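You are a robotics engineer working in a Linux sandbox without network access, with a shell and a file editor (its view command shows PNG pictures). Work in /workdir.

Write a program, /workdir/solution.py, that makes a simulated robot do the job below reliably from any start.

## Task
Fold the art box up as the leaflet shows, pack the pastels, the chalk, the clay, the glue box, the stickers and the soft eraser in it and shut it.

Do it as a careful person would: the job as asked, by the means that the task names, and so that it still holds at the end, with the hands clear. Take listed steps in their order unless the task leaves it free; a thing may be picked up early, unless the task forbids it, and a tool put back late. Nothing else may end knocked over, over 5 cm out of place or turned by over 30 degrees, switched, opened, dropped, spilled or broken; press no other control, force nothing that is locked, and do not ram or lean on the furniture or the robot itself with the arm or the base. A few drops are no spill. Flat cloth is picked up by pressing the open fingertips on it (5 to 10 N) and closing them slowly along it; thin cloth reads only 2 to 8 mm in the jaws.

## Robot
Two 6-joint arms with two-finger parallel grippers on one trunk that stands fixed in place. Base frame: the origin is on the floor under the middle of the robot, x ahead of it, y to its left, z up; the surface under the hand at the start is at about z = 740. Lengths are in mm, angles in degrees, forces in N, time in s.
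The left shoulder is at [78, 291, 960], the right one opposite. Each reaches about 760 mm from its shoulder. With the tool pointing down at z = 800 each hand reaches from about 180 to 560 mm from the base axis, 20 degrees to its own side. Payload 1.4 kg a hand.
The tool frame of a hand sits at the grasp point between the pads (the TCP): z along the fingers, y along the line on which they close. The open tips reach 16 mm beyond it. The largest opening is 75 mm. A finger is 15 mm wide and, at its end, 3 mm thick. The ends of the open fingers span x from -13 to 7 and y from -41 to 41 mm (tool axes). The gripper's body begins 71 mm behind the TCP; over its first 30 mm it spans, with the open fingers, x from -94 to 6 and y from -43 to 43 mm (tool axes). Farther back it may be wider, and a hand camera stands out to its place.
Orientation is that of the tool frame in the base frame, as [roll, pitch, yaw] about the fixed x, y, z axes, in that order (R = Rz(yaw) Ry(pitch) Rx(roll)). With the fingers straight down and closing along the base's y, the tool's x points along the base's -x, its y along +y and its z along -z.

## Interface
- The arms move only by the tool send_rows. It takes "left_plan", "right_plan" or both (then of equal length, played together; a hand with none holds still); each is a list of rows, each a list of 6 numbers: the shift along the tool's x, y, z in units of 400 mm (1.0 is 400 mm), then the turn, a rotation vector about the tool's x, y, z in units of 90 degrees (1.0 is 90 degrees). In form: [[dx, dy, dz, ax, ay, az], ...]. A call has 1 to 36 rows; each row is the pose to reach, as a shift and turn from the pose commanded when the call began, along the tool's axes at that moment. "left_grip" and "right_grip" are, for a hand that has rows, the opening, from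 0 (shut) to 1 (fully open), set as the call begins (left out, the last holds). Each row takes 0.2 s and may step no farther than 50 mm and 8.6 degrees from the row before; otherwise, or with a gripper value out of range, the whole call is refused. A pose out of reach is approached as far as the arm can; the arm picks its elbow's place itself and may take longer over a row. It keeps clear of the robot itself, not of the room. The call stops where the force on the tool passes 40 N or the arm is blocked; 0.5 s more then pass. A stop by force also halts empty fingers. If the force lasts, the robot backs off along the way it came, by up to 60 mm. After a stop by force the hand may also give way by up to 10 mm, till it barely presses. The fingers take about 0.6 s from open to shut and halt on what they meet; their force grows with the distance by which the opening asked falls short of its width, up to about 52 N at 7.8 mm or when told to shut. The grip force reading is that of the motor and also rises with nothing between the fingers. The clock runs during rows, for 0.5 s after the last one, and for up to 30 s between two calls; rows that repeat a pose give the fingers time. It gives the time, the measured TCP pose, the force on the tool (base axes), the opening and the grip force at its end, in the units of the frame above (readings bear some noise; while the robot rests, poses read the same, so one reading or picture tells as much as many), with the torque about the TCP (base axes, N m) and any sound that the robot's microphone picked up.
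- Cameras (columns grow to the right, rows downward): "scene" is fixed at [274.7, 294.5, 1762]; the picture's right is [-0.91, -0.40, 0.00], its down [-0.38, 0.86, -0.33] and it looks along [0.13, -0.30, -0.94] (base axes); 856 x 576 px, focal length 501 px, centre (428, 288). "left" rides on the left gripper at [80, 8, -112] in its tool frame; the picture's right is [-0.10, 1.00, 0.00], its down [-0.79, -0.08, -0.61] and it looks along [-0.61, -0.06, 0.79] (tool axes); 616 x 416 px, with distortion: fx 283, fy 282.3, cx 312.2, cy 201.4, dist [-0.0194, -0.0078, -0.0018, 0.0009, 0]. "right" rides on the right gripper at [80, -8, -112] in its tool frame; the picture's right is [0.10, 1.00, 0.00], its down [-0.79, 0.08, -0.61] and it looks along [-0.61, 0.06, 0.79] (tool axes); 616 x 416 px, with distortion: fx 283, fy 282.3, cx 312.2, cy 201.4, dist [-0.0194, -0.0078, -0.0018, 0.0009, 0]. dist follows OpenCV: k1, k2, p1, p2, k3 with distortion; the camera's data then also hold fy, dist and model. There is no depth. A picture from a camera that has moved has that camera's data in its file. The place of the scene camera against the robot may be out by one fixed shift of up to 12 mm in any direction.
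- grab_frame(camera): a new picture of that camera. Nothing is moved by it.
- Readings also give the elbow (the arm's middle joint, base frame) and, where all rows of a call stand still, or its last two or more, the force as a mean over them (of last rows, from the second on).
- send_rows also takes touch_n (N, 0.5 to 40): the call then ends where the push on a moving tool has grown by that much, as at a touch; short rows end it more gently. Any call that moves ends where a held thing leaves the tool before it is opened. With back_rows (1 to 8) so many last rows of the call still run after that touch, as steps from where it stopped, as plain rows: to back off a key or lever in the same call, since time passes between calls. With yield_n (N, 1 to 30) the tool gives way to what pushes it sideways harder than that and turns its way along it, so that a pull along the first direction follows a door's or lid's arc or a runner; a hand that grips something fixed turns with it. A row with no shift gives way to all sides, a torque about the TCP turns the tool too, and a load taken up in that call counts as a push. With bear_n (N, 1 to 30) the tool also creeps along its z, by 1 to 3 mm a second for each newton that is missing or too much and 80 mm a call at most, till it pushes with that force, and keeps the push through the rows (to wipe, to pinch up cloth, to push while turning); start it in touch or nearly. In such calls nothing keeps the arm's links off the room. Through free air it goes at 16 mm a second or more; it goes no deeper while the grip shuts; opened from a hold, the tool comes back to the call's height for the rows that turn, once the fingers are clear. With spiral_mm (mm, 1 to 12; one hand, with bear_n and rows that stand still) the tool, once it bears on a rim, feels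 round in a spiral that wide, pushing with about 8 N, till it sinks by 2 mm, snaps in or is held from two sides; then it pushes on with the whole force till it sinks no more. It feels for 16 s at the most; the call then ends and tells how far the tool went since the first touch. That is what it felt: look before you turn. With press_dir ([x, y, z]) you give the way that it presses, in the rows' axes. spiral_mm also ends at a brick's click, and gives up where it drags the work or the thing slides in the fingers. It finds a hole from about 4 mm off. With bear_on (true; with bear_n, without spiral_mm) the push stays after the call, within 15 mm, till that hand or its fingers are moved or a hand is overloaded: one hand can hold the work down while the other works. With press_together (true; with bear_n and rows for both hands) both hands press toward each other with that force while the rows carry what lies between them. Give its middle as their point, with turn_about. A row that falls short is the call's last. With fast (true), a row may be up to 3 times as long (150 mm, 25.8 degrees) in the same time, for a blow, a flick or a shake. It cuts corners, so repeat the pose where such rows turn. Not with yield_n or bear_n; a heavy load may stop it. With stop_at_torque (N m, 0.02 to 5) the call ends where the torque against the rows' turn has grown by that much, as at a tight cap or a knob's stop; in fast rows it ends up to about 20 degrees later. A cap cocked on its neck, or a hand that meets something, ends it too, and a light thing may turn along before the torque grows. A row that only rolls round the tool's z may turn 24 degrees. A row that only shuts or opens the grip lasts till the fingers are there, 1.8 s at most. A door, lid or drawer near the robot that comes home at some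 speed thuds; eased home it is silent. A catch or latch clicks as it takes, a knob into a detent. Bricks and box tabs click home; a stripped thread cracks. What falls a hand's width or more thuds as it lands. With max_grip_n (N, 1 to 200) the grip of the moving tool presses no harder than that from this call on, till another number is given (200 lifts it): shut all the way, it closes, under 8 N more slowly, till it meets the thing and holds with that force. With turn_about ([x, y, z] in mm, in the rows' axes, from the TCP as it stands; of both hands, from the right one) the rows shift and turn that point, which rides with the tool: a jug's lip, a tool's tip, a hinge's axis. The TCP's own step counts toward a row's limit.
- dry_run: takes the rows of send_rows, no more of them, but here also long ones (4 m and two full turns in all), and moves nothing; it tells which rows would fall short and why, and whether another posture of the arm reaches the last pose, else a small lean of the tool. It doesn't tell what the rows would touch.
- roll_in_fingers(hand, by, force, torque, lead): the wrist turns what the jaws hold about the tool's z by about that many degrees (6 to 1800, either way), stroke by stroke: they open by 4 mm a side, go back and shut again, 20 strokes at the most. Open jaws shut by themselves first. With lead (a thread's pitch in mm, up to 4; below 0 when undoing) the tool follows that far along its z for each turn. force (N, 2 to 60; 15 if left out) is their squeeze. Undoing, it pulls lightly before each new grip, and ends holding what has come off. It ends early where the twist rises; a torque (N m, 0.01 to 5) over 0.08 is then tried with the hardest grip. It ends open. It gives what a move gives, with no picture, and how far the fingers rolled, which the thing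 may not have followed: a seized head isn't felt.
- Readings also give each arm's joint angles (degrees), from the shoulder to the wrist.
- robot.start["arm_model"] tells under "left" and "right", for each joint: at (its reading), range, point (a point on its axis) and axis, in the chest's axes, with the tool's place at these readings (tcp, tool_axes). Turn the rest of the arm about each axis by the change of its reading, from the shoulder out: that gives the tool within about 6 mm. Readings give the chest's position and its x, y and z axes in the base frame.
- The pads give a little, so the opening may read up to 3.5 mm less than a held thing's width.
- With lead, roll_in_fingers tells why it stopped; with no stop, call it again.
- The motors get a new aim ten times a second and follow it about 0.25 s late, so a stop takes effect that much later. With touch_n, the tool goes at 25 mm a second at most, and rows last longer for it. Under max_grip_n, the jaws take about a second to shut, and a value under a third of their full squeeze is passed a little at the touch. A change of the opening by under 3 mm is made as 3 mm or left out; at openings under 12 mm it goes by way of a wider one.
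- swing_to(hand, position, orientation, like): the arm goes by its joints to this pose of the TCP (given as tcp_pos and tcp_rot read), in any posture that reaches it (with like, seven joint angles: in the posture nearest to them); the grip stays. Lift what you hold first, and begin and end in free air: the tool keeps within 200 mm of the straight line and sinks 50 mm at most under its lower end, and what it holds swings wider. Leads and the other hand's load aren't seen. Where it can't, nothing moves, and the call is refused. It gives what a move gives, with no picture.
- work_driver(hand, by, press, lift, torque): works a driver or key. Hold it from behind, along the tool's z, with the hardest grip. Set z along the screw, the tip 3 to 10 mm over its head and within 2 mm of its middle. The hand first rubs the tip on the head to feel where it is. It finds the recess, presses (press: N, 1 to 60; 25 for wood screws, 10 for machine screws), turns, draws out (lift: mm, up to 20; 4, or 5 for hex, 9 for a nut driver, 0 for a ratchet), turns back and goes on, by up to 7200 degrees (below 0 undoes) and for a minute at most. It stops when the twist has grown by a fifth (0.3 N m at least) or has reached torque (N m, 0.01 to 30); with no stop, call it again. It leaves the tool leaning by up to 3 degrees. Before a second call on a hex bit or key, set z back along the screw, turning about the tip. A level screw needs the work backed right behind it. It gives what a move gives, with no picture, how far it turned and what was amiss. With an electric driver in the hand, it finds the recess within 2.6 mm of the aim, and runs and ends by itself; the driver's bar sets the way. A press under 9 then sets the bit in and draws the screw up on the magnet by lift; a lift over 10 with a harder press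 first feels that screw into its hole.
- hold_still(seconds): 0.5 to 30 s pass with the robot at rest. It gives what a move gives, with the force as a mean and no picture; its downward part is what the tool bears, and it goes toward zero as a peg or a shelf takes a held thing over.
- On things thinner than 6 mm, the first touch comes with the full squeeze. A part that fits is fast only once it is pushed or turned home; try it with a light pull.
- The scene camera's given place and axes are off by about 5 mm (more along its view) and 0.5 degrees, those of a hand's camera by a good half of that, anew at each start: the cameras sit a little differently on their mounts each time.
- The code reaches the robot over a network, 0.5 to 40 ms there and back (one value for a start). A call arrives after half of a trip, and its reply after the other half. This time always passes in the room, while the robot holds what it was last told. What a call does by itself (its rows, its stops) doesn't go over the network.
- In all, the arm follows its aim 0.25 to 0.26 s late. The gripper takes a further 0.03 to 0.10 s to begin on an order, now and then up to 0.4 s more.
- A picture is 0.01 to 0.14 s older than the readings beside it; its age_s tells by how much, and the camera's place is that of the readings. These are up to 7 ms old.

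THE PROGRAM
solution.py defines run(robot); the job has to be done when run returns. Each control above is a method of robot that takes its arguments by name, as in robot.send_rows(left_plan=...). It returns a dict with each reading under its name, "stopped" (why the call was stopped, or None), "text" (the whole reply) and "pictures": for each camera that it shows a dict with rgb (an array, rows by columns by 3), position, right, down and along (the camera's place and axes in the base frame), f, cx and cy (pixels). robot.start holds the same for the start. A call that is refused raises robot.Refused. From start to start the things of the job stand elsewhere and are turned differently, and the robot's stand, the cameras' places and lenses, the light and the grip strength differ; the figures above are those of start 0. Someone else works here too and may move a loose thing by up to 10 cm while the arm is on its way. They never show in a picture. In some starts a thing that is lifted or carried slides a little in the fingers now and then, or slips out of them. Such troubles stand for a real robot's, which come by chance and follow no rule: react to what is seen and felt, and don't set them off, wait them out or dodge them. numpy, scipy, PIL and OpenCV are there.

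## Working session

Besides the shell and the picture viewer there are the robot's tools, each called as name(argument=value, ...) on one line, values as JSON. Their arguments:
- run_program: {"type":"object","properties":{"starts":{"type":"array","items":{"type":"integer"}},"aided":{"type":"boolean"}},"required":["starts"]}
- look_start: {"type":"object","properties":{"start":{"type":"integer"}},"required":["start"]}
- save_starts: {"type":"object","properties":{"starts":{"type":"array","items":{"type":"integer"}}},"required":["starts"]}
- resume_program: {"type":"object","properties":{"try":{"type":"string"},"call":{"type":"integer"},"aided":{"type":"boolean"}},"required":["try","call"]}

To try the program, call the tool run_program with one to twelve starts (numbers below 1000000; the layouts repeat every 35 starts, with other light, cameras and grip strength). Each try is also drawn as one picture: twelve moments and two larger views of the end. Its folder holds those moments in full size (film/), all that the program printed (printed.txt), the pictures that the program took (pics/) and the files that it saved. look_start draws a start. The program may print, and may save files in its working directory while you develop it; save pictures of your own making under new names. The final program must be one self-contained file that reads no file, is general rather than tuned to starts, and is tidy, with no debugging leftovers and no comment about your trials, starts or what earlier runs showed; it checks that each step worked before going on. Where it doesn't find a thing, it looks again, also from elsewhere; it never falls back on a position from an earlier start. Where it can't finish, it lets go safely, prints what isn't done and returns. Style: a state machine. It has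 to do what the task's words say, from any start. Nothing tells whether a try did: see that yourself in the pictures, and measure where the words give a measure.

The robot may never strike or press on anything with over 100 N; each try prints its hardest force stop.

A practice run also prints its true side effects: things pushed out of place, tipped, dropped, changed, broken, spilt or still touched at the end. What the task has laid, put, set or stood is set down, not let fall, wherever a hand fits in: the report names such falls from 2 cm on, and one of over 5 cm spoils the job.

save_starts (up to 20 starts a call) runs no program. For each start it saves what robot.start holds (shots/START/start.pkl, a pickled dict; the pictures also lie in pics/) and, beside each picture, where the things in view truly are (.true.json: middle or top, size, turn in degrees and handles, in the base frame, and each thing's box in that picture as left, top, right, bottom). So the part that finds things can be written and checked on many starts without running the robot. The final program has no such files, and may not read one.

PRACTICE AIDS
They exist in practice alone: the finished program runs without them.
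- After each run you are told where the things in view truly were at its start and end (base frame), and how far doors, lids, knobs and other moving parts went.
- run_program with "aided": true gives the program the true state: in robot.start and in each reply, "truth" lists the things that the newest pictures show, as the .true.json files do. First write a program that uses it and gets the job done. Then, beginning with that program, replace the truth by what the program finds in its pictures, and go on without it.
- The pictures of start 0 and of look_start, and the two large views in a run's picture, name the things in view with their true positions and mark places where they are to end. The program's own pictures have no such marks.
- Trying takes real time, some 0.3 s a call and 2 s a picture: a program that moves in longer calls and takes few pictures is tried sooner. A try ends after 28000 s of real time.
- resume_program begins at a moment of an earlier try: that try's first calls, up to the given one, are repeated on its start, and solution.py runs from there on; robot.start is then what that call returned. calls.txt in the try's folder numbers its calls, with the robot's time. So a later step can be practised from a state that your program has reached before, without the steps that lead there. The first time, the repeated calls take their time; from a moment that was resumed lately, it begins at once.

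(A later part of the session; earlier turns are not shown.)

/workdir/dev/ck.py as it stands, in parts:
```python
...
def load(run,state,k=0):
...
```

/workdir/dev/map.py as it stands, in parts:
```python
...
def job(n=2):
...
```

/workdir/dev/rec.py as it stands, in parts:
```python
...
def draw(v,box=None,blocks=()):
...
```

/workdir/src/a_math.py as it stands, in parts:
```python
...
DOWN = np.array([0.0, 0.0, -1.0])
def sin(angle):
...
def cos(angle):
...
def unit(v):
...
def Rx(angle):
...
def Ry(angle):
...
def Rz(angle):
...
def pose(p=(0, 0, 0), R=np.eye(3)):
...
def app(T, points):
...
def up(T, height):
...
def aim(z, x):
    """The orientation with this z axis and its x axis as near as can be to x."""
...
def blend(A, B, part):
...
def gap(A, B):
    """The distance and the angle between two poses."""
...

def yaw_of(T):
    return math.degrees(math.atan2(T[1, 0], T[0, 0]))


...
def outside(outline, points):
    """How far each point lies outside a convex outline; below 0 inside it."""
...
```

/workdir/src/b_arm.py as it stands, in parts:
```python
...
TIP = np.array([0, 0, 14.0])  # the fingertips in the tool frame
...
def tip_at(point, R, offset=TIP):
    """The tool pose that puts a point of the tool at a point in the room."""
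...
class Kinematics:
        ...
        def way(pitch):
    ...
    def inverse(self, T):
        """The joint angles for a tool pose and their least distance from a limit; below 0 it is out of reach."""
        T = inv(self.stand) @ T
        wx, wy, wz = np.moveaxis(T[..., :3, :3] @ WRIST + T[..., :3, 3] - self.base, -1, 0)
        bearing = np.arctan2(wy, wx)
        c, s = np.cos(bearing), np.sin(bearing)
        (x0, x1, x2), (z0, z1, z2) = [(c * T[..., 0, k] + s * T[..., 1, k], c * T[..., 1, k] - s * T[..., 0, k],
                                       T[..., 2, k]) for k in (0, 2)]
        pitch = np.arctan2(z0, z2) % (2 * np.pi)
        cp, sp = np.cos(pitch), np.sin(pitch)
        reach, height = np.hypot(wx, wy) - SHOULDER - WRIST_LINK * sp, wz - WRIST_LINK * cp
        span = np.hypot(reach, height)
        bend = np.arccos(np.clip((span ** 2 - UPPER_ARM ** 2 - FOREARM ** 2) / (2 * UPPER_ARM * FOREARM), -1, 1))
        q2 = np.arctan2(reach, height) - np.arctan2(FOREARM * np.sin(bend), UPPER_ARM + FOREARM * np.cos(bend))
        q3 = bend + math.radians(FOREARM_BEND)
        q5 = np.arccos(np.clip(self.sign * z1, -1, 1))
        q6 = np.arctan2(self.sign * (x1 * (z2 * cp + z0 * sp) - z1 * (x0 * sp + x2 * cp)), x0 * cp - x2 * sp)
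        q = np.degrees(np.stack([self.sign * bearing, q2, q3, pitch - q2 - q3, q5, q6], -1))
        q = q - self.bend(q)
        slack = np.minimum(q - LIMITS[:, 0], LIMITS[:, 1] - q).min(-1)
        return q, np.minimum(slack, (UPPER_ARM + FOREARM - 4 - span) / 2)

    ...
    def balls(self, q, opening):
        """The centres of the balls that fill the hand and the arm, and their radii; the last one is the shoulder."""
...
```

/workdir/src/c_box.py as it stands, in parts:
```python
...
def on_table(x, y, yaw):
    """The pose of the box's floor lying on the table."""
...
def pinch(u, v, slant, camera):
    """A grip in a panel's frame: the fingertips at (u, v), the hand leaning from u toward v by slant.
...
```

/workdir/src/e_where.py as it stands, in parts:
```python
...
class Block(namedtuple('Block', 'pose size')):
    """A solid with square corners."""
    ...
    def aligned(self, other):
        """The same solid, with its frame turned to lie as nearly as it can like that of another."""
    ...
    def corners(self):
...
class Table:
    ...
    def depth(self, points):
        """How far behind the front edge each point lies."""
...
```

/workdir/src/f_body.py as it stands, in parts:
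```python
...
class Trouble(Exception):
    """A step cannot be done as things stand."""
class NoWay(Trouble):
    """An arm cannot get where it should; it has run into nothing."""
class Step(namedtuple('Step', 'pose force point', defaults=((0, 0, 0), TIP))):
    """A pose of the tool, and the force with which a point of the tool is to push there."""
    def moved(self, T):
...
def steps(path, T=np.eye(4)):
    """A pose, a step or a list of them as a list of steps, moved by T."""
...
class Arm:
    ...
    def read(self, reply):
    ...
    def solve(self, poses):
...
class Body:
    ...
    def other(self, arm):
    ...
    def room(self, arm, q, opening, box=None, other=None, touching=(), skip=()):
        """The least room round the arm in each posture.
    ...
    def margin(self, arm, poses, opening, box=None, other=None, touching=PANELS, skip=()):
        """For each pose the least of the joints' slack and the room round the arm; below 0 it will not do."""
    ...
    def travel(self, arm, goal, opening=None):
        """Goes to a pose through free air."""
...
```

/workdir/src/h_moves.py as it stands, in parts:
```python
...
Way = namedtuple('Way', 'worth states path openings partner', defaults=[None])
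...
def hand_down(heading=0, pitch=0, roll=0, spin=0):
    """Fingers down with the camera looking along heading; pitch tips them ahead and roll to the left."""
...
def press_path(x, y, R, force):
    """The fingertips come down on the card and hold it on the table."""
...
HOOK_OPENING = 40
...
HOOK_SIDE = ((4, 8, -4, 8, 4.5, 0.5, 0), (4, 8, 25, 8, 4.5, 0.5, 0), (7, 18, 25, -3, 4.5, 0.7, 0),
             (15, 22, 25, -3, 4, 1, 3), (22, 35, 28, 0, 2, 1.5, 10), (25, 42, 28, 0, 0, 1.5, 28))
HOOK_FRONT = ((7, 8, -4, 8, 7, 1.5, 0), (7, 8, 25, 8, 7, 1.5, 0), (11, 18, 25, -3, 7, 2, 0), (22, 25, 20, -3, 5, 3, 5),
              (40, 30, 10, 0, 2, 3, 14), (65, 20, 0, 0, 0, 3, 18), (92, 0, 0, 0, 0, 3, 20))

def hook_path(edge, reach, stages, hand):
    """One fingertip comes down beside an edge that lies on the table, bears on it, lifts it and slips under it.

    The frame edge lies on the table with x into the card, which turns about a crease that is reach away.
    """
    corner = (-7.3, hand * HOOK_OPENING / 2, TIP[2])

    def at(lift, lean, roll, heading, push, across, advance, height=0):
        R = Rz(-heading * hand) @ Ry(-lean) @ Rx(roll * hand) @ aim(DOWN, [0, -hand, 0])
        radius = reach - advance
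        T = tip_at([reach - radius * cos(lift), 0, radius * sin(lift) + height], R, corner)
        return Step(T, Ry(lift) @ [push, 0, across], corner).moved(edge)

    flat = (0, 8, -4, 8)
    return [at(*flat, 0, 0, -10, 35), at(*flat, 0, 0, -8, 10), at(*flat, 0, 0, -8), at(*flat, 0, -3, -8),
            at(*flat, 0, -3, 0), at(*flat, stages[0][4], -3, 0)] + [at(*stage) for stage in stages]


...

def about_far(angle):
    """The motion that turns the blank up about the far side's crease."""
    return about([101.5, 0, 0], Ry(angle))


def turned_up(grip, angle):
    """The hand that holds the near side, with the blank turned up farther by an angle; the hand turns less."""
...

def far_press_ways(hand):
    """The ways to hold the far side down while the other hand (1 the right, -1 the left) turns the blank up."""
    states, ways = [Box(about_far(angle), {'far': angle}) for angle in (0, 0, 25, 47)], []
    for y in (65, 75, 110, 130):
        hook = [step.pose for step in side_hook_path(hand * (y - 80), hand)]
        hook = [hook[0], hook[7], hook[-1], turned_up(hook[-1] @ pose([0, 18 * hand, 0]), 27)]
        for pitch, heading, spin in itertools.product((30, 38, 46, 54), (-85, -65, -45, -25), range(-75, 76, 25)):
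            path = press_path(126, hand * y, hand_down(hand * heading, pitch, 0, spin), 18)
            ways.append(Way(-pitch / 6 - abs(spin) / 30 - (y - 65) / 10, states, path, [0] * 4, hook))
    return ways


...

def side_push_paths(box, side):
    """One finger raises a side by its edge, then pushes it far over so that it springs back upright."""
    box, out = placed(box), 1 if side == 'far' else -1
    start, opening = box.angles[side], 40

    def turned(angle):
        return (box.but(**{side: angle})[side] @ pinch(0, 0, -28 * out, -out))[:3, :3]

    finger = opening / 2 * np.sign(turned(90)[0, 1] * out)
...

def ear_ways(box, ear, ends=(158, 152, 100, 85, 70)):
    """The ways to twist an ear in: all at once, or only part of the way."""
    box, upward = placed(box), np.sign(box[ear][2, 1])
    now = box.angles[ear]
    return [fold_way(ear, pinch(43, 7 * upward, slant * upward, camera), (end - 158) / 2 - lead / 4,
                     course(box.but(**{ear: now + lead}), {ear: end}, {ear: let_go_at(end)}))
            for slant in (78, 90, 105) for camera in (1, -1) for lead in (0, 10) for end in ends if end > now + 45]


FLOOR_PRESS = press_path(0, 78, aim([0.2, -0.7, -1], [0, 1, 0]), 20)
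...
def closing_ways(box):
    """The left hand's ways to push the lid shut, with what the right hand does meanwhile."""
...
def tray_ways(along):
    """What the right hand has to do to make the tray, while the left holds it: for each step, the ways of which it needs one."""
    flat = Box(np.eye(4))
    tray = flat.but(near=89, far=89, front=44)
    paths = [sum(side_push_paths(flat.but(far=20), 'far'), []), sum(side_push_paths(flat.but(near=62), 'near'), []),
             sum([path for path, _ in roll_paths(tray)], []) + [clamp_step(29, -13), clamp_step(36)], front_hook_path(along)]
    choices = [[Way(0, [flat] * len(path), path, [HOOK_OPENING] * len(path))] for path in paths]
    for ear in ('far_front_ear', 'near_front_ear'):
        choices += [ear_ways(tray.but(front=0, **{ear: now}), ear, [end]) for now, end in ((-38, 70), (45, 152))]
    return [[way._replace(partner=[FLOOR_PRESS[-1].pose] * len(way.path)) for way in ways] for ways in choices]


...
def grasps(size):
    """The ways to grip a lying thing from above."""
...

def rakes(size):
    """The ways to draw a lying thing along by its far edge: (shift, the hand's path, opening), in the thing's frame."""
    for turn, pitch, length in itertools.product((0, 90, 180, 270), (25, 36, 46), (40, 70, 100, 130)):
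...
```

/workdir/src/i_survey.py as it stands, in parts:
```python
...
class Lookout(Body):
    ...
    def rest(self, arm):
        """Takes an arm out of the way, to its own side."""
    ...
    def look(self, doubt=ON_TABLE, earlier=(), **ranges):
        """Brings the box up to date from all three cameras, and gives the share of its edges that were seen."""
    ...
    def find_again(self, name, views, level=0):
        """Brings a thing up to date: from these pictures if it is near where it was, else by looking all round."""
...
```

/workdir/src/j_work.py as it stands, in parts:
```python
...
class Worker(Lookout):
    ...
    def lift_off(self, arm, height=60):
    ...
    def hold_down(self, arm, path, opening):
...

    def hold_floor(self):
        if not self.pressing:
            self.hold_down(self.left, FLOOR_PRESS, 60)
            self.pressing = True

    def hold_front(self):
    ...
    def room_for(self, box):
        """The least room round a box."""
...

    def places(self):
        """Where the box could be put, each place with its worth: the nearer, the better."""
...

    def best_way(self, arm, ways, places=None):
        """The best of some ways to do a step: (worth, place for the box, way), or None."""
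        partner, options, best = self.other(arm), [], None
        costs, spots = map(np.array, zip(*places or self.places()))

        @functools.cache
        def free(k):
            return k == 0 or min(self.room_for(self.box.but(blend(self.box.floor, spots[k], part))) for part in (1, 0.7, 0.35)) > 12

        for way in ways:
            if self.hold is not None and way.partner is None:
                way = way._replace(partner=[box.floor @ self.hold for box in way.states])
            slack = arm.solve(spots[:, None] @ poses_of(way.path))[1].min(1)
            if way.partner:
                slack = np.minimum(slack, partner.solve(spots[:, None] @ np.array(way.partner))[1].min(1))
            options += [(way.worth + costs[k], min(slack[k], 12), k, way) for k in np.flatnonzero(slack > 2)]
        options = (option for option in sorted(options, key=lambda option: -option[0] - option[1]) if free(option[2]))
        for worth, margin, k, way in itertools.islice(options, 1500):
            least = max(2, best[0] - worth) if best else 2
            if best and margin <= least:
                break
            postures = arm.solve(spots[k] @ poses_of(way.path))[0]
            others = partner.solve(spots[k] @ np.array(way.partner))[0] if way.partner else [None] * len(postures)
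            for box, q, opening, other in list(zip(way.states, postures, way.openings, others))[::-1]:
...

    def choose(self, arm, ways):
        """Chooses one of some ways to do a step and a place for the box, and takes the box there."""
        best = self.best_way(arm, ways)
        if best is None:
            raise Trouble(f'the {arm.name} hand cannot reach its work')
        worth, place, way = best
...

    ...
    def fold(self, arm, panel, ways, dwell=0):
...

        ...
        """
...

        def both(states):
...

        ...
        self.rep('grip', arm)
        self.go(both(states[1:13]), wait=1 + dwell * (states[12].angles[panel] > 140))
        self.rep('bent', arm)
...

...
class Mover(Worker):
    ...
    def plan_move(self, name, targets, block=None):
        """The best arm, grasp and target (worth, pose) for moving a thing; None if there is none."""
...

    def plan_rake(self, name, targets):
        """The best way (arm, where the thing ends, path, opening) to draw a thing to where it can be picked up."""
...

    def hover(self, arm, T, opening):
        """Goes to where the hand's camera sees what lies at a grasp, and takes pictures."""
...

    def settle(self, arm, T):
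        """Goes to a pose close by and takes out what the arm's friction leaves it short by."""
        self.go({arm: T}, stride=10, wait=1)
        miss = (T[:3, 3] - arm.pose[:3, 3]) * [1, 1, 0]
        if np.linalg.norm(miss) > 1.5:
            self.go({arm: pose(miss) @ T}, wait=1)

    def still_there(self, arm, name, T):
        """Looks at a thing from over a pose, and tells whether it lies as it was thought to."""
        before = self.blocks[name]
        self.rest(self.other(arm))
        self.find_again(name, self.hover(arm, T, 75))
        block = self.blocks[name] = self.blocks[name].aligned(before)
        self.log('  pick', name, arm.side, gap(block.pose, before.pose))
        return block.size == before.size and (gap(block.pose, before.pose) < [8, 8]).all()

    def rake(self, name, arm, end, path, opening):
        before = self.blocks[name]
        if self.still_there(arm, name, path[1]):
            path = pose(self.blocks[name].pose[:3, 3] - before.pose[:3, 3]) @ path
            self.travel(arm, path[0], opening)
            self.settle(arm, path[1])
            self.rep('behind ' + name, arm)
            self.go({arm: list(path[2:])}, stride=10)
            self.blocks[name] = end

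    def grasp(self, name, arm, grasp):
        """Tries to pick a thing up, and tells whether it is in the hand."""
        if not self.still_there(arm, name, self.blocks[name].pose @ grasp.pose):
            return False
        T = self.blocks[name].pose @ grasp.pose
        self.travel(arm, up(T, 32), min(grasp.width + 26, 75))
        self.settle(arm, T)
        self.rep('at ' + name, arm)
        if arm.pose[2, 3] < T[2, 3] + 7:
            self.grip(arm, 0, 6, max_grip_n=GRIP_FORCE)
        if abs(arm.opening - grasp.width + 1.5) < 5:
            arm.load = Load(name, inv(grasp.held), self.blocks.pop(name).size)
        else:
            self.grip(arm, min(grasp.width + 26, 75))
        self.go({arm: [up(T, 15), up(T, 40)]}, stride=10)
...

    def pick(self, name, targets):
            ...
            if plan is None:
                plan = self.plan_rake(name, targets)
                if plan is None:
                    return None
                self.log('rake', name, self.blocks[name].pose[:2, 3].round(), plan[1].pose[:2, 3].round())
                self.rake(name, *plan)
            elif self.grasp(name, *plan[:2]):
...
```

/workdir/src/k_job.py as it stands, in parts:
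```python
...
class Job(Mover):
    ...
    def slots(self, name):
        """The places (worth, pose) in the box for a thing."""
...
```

```bash
cd /workdir/dev; cat > p_.py <<'E'
from map import *
j=job(); j.blocks={}; j.box=Box(on_table(2000,0,0))
D=np.arange(600,800,5)
for spin in (0,30,45,60,90,115,-45,-90):
  row=[]
  for pitch in (42,50,55,60,65,70,75):
    P=np.array([tip_at(j.left.kin.base*[1,1,0]+[d,0,757],hand_down(0,pitch,0,spin)) for d in D])
    m=j.margin(j.left,P,0,skip=['partner'],touching=())
    c,r=j.left.kin.balls(j.left.solve(P[0])[0],0)
    row.append(f'{D[m>2].max() if (m>2).any() else 0:4d} ({m.max():3.0f},{(c[:28,2]-r[:28]).min()-757:3.0f})')
  print(f'{spin:4d}',' '.join(row))
for n in range(35):
    d=pickle.load(open(f'/tmp/fake/{n}.pkl','rb'))
    far={k[:2]:round(min(np.linalg.norm(d['blocks'][k].pose[:2,3]-[60,y]) for y in (300,-300))) for k in THINGS}
    print(n,{k:v for k,v in far.items() if v>610 or v<260},end='; ')
E
python3 p_.py
```

```text
   0  660 ( 15, -2)  690 ( 14, -3)  710 (  5, -3)    0 ( -1, -4)    0 ( -2, -4)    0 ( -2, -4)    0 ( -1, -5)
  30  665 ( 14, -3)  695 ( 13, -4)  710 ( 10, -4)    0 ( -2, -5)    0 ( -1, -5)    0 ( -2, -6)    0 ( -1, -6)
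  45  670 ( 14, -3)  700 ( 13, -4)  715 ( 13, -4)  725 (  7, -5)    0 ( -0, -5)    0 ( -1, -6)    0 ( -1, -6)
  60  680 ( 14, -3)  705 ( 13, -4)  720 ( 13, -4)  730 ( 12, -5)  740 (  9, -5)    0 ( -1, -6)    0 ( -1, -6)
  90  695 ( 15, -2)  715 ( 14, -3)  730 ( 14, -3)  740 ( 13, -4)  745 ( 13, -4)  750 (  6, -5)    0 ( -1,-11)
 115  705 (  7, -3)  730 (  6, -4)  740 (  6, -5)    0 ( -1,-11)    0 ( -1,-19)    0 ( -1,-27)    0 ( -1,-34)
 -45  670 ( 14, -3)  700 ( 13, -4)  715 ( 13, -4)  725 ( 12, -5)  740 (  5, -5)    0 ( -1, -6)    0 ( -1, -6)
 -90  695 ( 15, -2)  715 ( 14, -3)  730 ( 14, -3)  740 ( 13, -4)  745 ( 13, -4)  750 (  6, -5)    0 ( -1,-11)
0 {}; 1 {}; 2 {}; 3 {'pa': 236, 'st': 239}; 4 {'pa': 638, 'gl': 214, 'ch': 677}; 5 {'so': 248}; 6 {'ch': 216}; 7 {'pa': 728, 'st': 182, 'ch': 705, 'cl': 627}; 8 {}; 9 {'st': 638}; 10 {'pa': 240}; 11 {'cl': 654, 'so': 680}; 12 {'gl': 612, 'st': 644, 'cl': 620}; 13 {'st': 668}; 14 {}; 15 {}; 16 {'so': 242}; 17 {'gl': 253}; 18 {}; 19 {'st': 716}; 20 {'gl': 253}; 21 {'ch': 684}; 22 {}; 23 {'so': 252}; 24 {'st': 630, 'cl': 657, 'so': 704}; 25 {'pa': 252, 'st': 250}; 26 {'pa': 247}; 27 {'so': 635}; 28 {}; 29 {}; 30 {'cl': 633}; 31 {'cl': 626}; 32 {}; 33 {}; 34 {'st': 612, 'ch': 652}; 
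```

```bash
cd /workdir/dev; cat > p_.py <<'E'
from map import *
j=job(); j.blocks={}
A=dict(front=90, top=85, inner=95, near=90, far=90, near_front_ear=90, far_front_ear=90,near_back_ear=90,far_back_ear=90,back=33,near_wing=90,far_wing=90,flap=75)
for yaw in (-20,-5,10,25):
  for x in (350,380,410,440):
    row=[]
    for y in (-120,-70,-20,30):
        P=on_table(x,y,yaw); j.box=Box(P,A); j.blocks={}; s=''
        for name in PACKING:
            j.blocks[name]=Block(pose([0,0,0]),THINGS[name].size); S=[T for _,T in j.slots(name)]; del j.blocks[name]
            G=[g for g in grasps(THINGS[name].size) if np.allclose(g.pose,g.held)]
            for arm in (j.left,j.right):
                P2=np.array([T@g.held for T in S[:1] for g in G]); W=np.array([g.width+8 for g in G])
                m=np.min([j.margin(arm,up(P2,h),W,touching=['floor'],skip=['partner']) for h in (0,31,62)],0)
                s+='%x'%min((m>0).sum(),15)
            s+=' '; j.blocks[name]=Block(S[0],THINGS[name].size)
        j.blocks={}; j.hold=FRONT_HOLD; c=j.best_way(j.left,closing_ways(j.box),[(0,P)]); j.hold=None
        row.append(s+(f'c{c[0]:3.0f}' if c else 'c  -'))
    print(f'{yaw:3d}',x,' | '.join(row),flush=True)
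print(list(PACKING))
E
python3 p_.py; grep -h -E "^plan|== pack" ../runs/058_start{2,13,25,32,30}/log.txt | cut -c1-60 | tr '\n' ';'
```

```text
-20 350 46 5a 22 25 6c 6c c  5 | 57 6b 33 45 ad 9d c  5 | 58 6b 34 65 de bd c  1 | 58 7c 35 75 fe ce c  1
-20 380 46 49 34 15 4b 8f c  5 | 47 5a 45 35 8c cf c  1 | 57 6a 46 65 cc df c  1 | 58 6a 46 75 fb ff c  1
-20 410 35 48 24 05 1b 7e c  2 | 46 58 34 15 59 bf c  1 | 47 59 45 45 9a ef c  1 | 56 68 46 74 ca ff c -4
-20 440 35 46 24 05 19 7e c  1 | 35 47 34 05 19 bd c  1 | 45 57 45 14 57 de c  1 | 45 56 46 53 a7 fe c  -
 -5 350 34 36 23 26 5e 7d c 10 | 44 45 33 35 7b 8c c 10 | 44 46 33 45 9b 9c c  5 | 45 56 33 45 c9 9c c  5
 -5 380 45 57 24 26 3e 6f c 10 | 55 57 44 35 5b 8e c 10 | 55 66 44 45 89 ae c  5 | 55 66 44 54 d7 bc c  5
 -5 410 35 46 24 16 3c 6f c 10 | 45 56 34 25 5a 8e c  7 | 55 66 44 35 98 ac c  5 | 54 65 44 54 b7 cc c  5
 -5 440 35 46 14 07 1d 4e c  5 | 45 46 24 15 49 6d c  5 | 44 55 34 34 87 8c c  5 | 53 64 44 53 a5 ca c  2
 10 350 64 75 24 28 8f 6f c 10 | 64 85 54 37 9f af c 10 | 54 74 54 46 ac ce c 10 | 44 74 44 45 ba cc c 10
 10 380 65 87 14 28 6f 6f c 10 | 65 86 54 37 8e bf c 10 | 55 86 54 47 8c de c 10 | 54 75 44 44 98 cc c 10
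 10 410 45 66 04 29 4f 4f c 10 | 65 76 44 28 5e 9f c 10 | 55 75 54 37 7b bf c 10 | 54 65 44 45 98 cc c 10
 10 440 45 56 04 19 2e 2f c 10 | 45 66 34 28 4b 7f c 10 | 54 55 34 25 59 9e c 10 | 53 64 44 33 75 ac c 10
 25 350 74 a5 04 39 9f 3f c  - | 74 b5 74 39 cf df c  - | 74 b4 74 48 ef ff c  - | 74 a4 74 48 eb ff c  -
 25 380 85 a7 04 29 5f 3f c  - | 85 c6 54 39 bf af c  - | 85 c6 74 49 de ef c  - | 74 b5 74 46 da ff c  -
 25 410 65 76 04 29 3f 3f c  - | 85 a6 14 39 8f 6f c -0 | 85 b5 64 38 bb cf c  3 | 74 a5 74 44 b6 ff c  2
 25 440 35 46 04 19 2f 2f c  - | 75 86 04 29 6d 3f c  - | 74 95 54 35 a8 af c  - | 73 a4 64 30 92 cf c  -
['pastels', 'chalk', 'clay', 'glue box', 'stickers', 'soft eraser']
plan 10;plan -38;plan 12;plan 9 (array([ 395., -130.]), -14);plan 7 (array([ 395., -130.]), 18);plan 6 (array([ 445., -130.]), -6);plan 16;plan 14 (array([ 420., -155.]), 10);plan 13 (array([ 395., -155.]), 10);plan 16 (array([ 395., -155.]), 26);plan 5 (array([ 395., -130.]), -14);== pack at call 287, 558 s, cpu 4.5;== pack at call 310, 593 s, cpu 0.8;== pack at call 329, 621 s, cpu 1.1;== pack at call 349, 651 s, cpu 0.9;== pack at call 368, 678 s, cpu 0.6;== pack at call 386, 702 s, cpu 0.6;== pack at call 406, 727 s, cpu 0.6;plan 8;plan 12;plan -29;plan 12;plan 10;plan 6 (array([395., -80.]), 10);plan 7;plan 10 (array([395., -55.]), -14);plan 14 (array([420., -80.]), 10);plan 13 (array([445., -80.]), 42);plan 4 (array([470., -80.]), -6);== pack at call 285, 556 s, cpu 3.9;== pack at call 332, 610 s, cpu 1.6;== pack at call 353, 640 s, cpu 0.8;== pack at call 395, 689 s, cpu 1.6;== pack at call 450, 746 s, cpu 1.9;== pack at call 471, 775 s, cpu 0.6;== pack at call 491, 802 s, cpu 0.6;plan 6 (array([470., -80.]), 2);plan 12;plan -32;plan 12;plan 13;plan 7 (array([ 370., -105.]),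 10);plan 6 (array([ 445., -130.]), -6);plan 16;plan 15 (array([ 420., -130.]), 10);plan 13 (array([ 420., -155.]), 10);plan 15 (array([ 395., -155.]), 26);plan 4 (array([ 395., -130.]), -14);== pack at call 300, 587 s, cpu 4.9;== pack at call 323, 622 s, cpu 0.8;== pack at call 341, 650 s, cpu 0.9;== pack at call 360, 681 s, cpu 0.9;== pack at call 380, 707 s, cpu 0.6;== pack at call 399, 733 s, cpu 0.6;== pack at call 417, 758 s, cpu 0.5;plan 8;plan 12;plan -24;plan 10;plan 13;plan 7 (array([370., -30.]), 2);plan 8 (array([345., -55.]), 2);plan 11 (array([345., -55.]), -22);plan 12 (array([420., -80.]), 10);plan 13 (array([ 395., -105.]), 10);plan 16 (array([ 395., -105.]), 26);plan 5 (array([ 395., -105.]), -14);== pack at call 304, 604 s, cpu 5.8;== pack at call 349, 659 s, cpu 1.7;== pack at call 382, 705 s, cpu 1.0;== pack at call 400, 725 s, cpu 0.9;== pack at call 420, 755 s, cpu 0.7;== pack at call 441, 784 s, cpu 0.6;== pack at call 461, 809 s, cpu 0.6;== pack at call 481, 835 s, cpu 1.1;plan 8;plan 9;plan -24;plan 10;plan 13;plan 6 (array([395.,  -5.]), 10);plan 6 (array([495., -80.]), 2);plan 14;plan 14 (array([470., -80.]), 18);plan 13 (array([ 445., -105.]), 42);plan 4 (array([445., -55.]), -6);== pack at call 290, 544 s, cpu 3.2;== pack at call 314, 575 s, cpu 0.7;== pack at call 332, 600 s, cpu 0.6;== pack at call 374, 647 s, cpu 1.4;== pack at call 547, 803 s, cpu 6.3;== pack at call 752, 986 s, cpu 7.0;
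```

```bash
cd /workdir; python3 - <<'E'
import re
def sub(f,a,b,c=1):
    s=open(f).read(); assert s.count(a)>=1,(f,a); open(f,'w').write(s.replace(a,b) if c==0 else s.replace(a,b,c))
def between(f,a,b,new):
    s=open(f).read(); i=s.index(a); k=s.index(b,i) if b else len(s); open(f,'w').write(s[:i]+new+s[k:])
H='src/h_moves.py'
between(H,'def hook_path(','def about_far','''def hook_path(edge, reach, stages):
    """One fingertip comes down beside an edge that lies on the table, bears on it, lifts it and slips under it.

    The frame edge lies on the table with x into the card, which turns about a crease that is reach away.
    """
    corner = (-7.3, -HOOK_OPENING / 2, TIP[2])

    def at(lift, lean, roll, heading, push, across, advance, height=0):
        R = Rz(heading) @ Ry(-lean) @ Rx(-roll) @ aim(DOWN, [0, 1, 0])
        radius = reach - advance
        T = tip_at([reach - radius * cos(lift), 0, radius * sin(lift) + height], R, corner)
        return Step(T, Ry(lift) @ [push, 0, across], corner).moved(edge)

    flat = (0, 8, -4, 8)
    return [at(*flat, 0, 0, -10, 35), at(*flat, 0, 0, -8, 10), at(*flat, 0, 0, -8), at(*flat, 0, -3, -8),
            at(*flat, 0, -3, 0), at(*flat, stages[0][4], -3, 0)] + [at(*stage) for stage in stages]


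def front_hook_path(along):
    return hook_path(pose([along, -196.6, -CARD / 2], Rz(90)), 110, HOOK_FRONT)


SIDE_HOOK = hook_path(pose([-154.3, 15, -CARD / 2]), 255.8, HOOK_SIDE)
SIDE_GRIP = pinch(24, -15, -28, -1)
CENTRING = pose([0, -18, 0])  # takes the middle of the jaws to the card that the hooking finger carries


''')
between(H,'def far_press_ways','def side_push_paths','''@functools.cache
def far_press_ways():
    """The right hand's ways to hold the far side down while the left turns the blank up."""
    states = [Box(about_far(angle), {'far': angle}) for angle in (0, 0, 25, 47)]
    hook = [SIDE_HOOK[0].pose, SIDE_HOOK[7].pose, SIDE_HOOK[-1].pose, turned_up(SIDE_HOOK[-1].pose @ CENTRING, 27)]
    return [Way(-pitch / 6 - abs(spin) / 30, states, press_path(126, -65, hand_down(heading, pitch, 0, spin), 18), [0] * 4, hook)
            for pitch, heading, spin in itertools.product((30, 38, 46, 54), (85, 65, 45, 25), range(-75, 76, 25))]


def carry_path(start, end):
    """The hand that holds the near side drags the blank between two places and folds that side."""
    stages = [(0, 75, 45), (0.25, 79, 41), (0.5, 83, 37), (0.75, 87, 33), (1, 90, 30), (1, 90, -2)]
    stages += [(1, angle, -3) for angle in (100, 110, 118)] + [(1, angle, -1) for angle in (105, 90, 72)]
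    path = [up(Box(blend(start, end, part), {'near': angle})['near'] @ SIDE_GRIP, height) for part, angle, height in stages]
    return path + [path[-1] @ pose([0, 0, -50])]


''')
between(H,'def rakes(size)',None,'''STANCES = ((0, 0), (-15, 0), (18, 0), (36, 0), (50, 90), (50, -90), (60, 90), (60, -90))  # pitch and spin


def pokes(arm, points, pitch, spin):
    """The shut fingers on each of some points, leaning away from the arm's shoulder by pitch."""
    return np.array([tip_at([x, y, z + 4 * abs(sin(pitch))], hand_down(bearing(np.subtract([x, y, z], arm.kin.base)), pitch, 0, spin))
                     for x, y, z in points])


def drag_path(poses, force):
    """The fingers come down on something, press on it and draw it along."""
    pull = force * (DOWN + 0.4 * unit(app(poses[-1], TIP) - app(poses[0], TIP) + 1e-6))
    return steps([up(poses[0], 40), up(poses[0], 8), Step(poses[0], force * DOWN)] + [Step(T, pull) for T in poses[1:]])
''')
sub(H,'ends=(158, 152, 100, 85, 70)','ends=(146, 140, 100, 85, 70)')
sub(H,'(end - 158) / 2 - lead / 4','(end - 146) / 2 - lead / 4')
sub(H,'((-38, 70), (45, 152))','((-38, 70), (45, 140))')
sub('src/a_math.py','''def yaw_of(T):
    return math.degrees(math.atan2(T[1, 0], T[0, 0]))
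''','''def bearing(v):
    return math.degrees(math.atan2(v[1], v[0]))


def yaw_of(T):
    return bearing(T[:, 0])
''')
sub('src/b_arm.py','''        bearing = np.arctan2(wy, wx)
        c, s = np.cos(bearing), np.sin(bearing)''','''        q1 = np.arctan2(wy, wx)
        c, s = np.cos(q1), np.sin(q1)''')
sub('src/b_arm.py','self.sign * bearing, q2','self.sign * q1, q2')

W='src/j_work.py'
sub(W,'''    def hold_floor(self):
        if not self.pressing:
            self.hold_down(self.left, FLOOR_PRESS, 60)
            self.pressing = True
''','''    def settle(self, arm, T):
        """Goes to a pose close by and takes out what the arm's friction leaves it short by."""
        self.go({arm: T}, stride=10, wait=1)
        miss = (T[:3, 3] - arm.pose[:3, 3]) * [1, 1, 0]
        if np.linalg.norm(miss) > 1.5:
            self.go({arm: pose(miss) @ T}, wait=1)

    def drag(self, paths):
        """Draws something along the table under the shut fingers of one hand or both."""
        for arm, path in paths.items():
            self.travel(arm, path[0].pose, 0)
            self.settle(arm, path[1].pose)
        self.go({arm: path[2] for arm, path in paths.items()}, stride=5, wait=1)
        [self.rep('poked', arm) for arm in paths]
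        self.go({arm: path[3:] for arm, path in paths.items()}, stride=10, turn=3, wait=2)
        [self.rep('drawn', arm) for arm in paths]
        self.go({arm: [up(arm.pose, 3), up(arm.pose, 40)] for arm in paths}, stride=8)

    def best_pokes(self, arm, floors, rows):
        """The poses of a hand that stays on one spot of the flat card as far as it can while the box goes through some places."""
        def flat_under(spot):
            return any(abs(self.box[name][2, 2]) > 0.995 and outside(self.box.corners(name)[:, :2], app(self.box.floor, spot)) < -10
                       for name in NAMES)

        best = -np.inf, []
        for spot, stance in itertools.product(filter(flat_under, itertools.product((0, -65, 65), rows, [CARD / 2])), STANCES):
            points = np.array([app(floor, spot) for floor in floors])
            poses = pokes(arm, points, *stance)
            margins = np.minimum(self.margin(arm, poses, 0, skip=['partner']), self.table.depth(points) - 15)
            count = (margins > 6).cumprod().sum()
            worth = 30 * count + margins[:count].min(initial=20) + (abs(spot[1]) - abs(spot[0])) / 12 - abs(stance[0]) / 4
            best = max(best, (worth, poses[:count]), key=lambda pair: pair[0])
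        return best[1]

    def plan_drag(self, place):
        """The places through which the box can be drawn toward a place, and the hands' poses. One hand alone cannot turn it."""
        here, front, back = self.box.floor, (-115, -55), (175, 230, 280)
        for goal, rows in ((place, {self.left: back, self.right: front}), (pose(place[:3, 3], here[:3, :3]), {self.right: front + (55,)})):
            floors = [blend(here, goal, part) for part in np.linspace(0, 1, 9)]
            poses = {arm: self.best_pokes(arm, floors, rows[arm]) for arm in rows}
            count = min(map(len, poses.values())) if len(rows) > 1 else min(len(poses[self.right]), 4)
            if count > 2:
                return floors[:count], {arm: path[:count] for arm, path in poses.items()}
        raise NoWay('the hands cannot draw the box to its place')

    def drag_box(self, floors, poses, force):
        self.drag({arm: drag_path(path, force) for arm, path in poses.items()})
        self.box, self.pressing = self.box.but(floors[-1]), False
        self.look(2.5 * ON_TABLE)

    def hold_floor(self, place):
        """Holds the floor down with the left hand; a box that has strayed from its place is drawn back first."""
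        if (gap(self.box.floor, place) > [35, 8]).any():
            self.lift_off(self.left, 70 * self.pressing)
            self.drag_box(*self.plan_drag(place), 10)
            self.rest(self.right)
        if not self.pressing:
            self.hold_down(self.left, FLOOR_PRESS, 60)
            self.pressing = True
''')
between(W,'    def places(self):','    def best_way','''    def places(self, wanted=None):
        """Where the box could be put, each place with its worth: the nearer to the wanted place or to where it is, the better."""
        here = self.box.floor
        grid = itertools.product(range(345, 496, 25), range(-155, 96, 25), range(-38, 46, 8)) if self.hold is not None else ()
        places = [T for T in itertools.starmap(on_table, grid) if self.table.depth(T[:3, 3]) > 70]
        if wanted is None:
            return [(0, here)] + [(-3 - gap(here, T) @ [0.02, 0.1], T) for T in places]
        return [(min(self.room_for(self.box.but(T)), 40) / 5 - gap(wanted, T) @ [0.1, 0.25], T) for T in [here] + places]

''')
sub(W,'''    def choose(self, arm, ways):
        """Chooses one of some ways to do a step and a place for the box, and takes the box there."""
        best = self.best_way(arm, ways)''','''    def choose(self, arm, ways, wanted=None):
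        """Chooses one of some ways to do a step and a place for the box, and takes the box there."""
        best = self.best_way(arm, ways, self.places(wanted))''')
sub(W,"raise Trouble(f'the {arm.name} hand cannot reach its work')","raise NoWay(f'the {arm.name} hand cannot reach its work')")
sub(W,'places or self.places()','places or [(0, self.box.floor)]')
sub(W,"angles[panel] > 140","angles[panel] > 135")
between(W,'    def plan_rake(','    def hover(','''    def plan_draw(self, name, targets):
        """The best way (arm, where the thing ends, the hand's poses) to draw a thing to where it can be picked up, or None."""
        block, options = self.blocks[name], []
        others = [other.room for key, other in self.blocks.items() if key != name] + [functools.partial(self.box.room, skip=['floor'])]
        outline = app(block.pose, np.array(list(itertools.product(np.linspace(-0.5, 0.5, 5), (-0.5, 0, 0.5), [0]))) * block.size)
        crowding = min([room(outline, 0).min() for room in others] + [self.table.depth(outline).min() - 10])
        arm = min((self.left, self.right), key=lambda arm: np.linalg.norm(block.pose[:3, 3] - arm.kin.base))
        toward = unit((arm.kin.base - block.pose[:3, 3]) * [1, 1, 0])
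        handles = [(0, 0), np.clip(30 * toward @ block.pose[:3, :2], *np.outer([-1, 1], np.divide(block.size[:2], 2) - 12))]

        def awkward(point):
            return abs(np.linalg.norm((point - arm.kin.base)[:2]) - 420) / 12

        for turn, length in itertools.product(range(0, 360, 20), (25, 60, 100, 140, 180)):
            shifts = np.linspace(0, length, 7)[:, None] * (Rz(turn) @ toward)
            swept, end = outline + shifts[1:, None], Block(pose(shifts[-1]) @ block.pose, block.size)
            rooms = np.min([room(swept, 0) for room in others] + [self.table.depth(swept) - 10], (0, 2))
            if rooms.min() > min(10, crowding - 1):
                options.append((min(rooms[-1], 40) / 3 + min(rooms.min(), 25) / 3 - awkward(end.pose[:3, 3]) - length / 50, shifts, end))
        fallback = None
        for _, shifts, end in sorted(options, key=lambda option: -option[0])[:40]:
            ways = [(-abs(stance[0]) / 6 - np.linalg.norm(handle) / 4, pokes(arm, app(block.pose, [*handle, block.size[2] / 2]) + shifts, *stance))
                    for handle in handles for stance in STANCES]
            ways = [(worth, self.margin(arm, poses, 0, touching=['floor'], skip=[name, 'partner']).min(), poses) for worth, poses in ways]
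            _, margin, poses = max(ways, key=lambda way: (way[1] > 3, way[0] + min(way[1], 15)))
            if margin > 3 and self.plan_move(name, targets, end):
                return arm, end, poses
            if margin > 3 and awkward(end.pose[:3, 3]) < awkward(block.pose[:3, 3]) - 3:
                fallback = fallback or (arm, end, poses)
        return fallback

''')
s=open(W).read(); i=s.rindex('    def settle('); k=s.index('    def still_there'); open(W,'w').write(s[:i]+s[k:])
between(W,'    def rake(','    def grasp(','''    def draw(self, name, arm, end, poses):
        before = self.blocks[name]
        if self.still_there(arm, name, poses[0]):
            self.drag({arm: drag_path(pose(self.blocks[name].pose[:3, 3] - before.pose[:3, 3]) @ poses, 6)})
            self.blocks[name] = end
            self.find_again(name, self.hover(arm, poses[-1], 75))
            self.log('  drawn', name, gap(self.blocks[name].aligned(end).pose, end.pose))

''')
sub(W,'''                plan = self.plan_rake(name, targets)''','''                plan = self.plan_draw(name, targets)''')
sub(W,"self.log('rake',","self.log('draw',")
sub(W,"self.rake(name, *plan)","self.draw(name, *plan)")
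E
grep -n "find_again" src/*.py
```

```text
src/i_survey.py:100:    def find_again(self, name, views, level=0):
src/j_work.py:289:        self.find_again(name, self.hover(arm, T, 75))
src/j_work.py:299:            self.find_again(name, self.hover(arm, poses[-1], 75))
src/j_work.py:348:        self.find_again(name, self.hover(arm, T, 75), target[2, 3] - size[2] / 2 - TABLE)
src/k_job.py:273:                self.find_again(load.name, [self.see(arm.camera), self.see(self.scene)])
```

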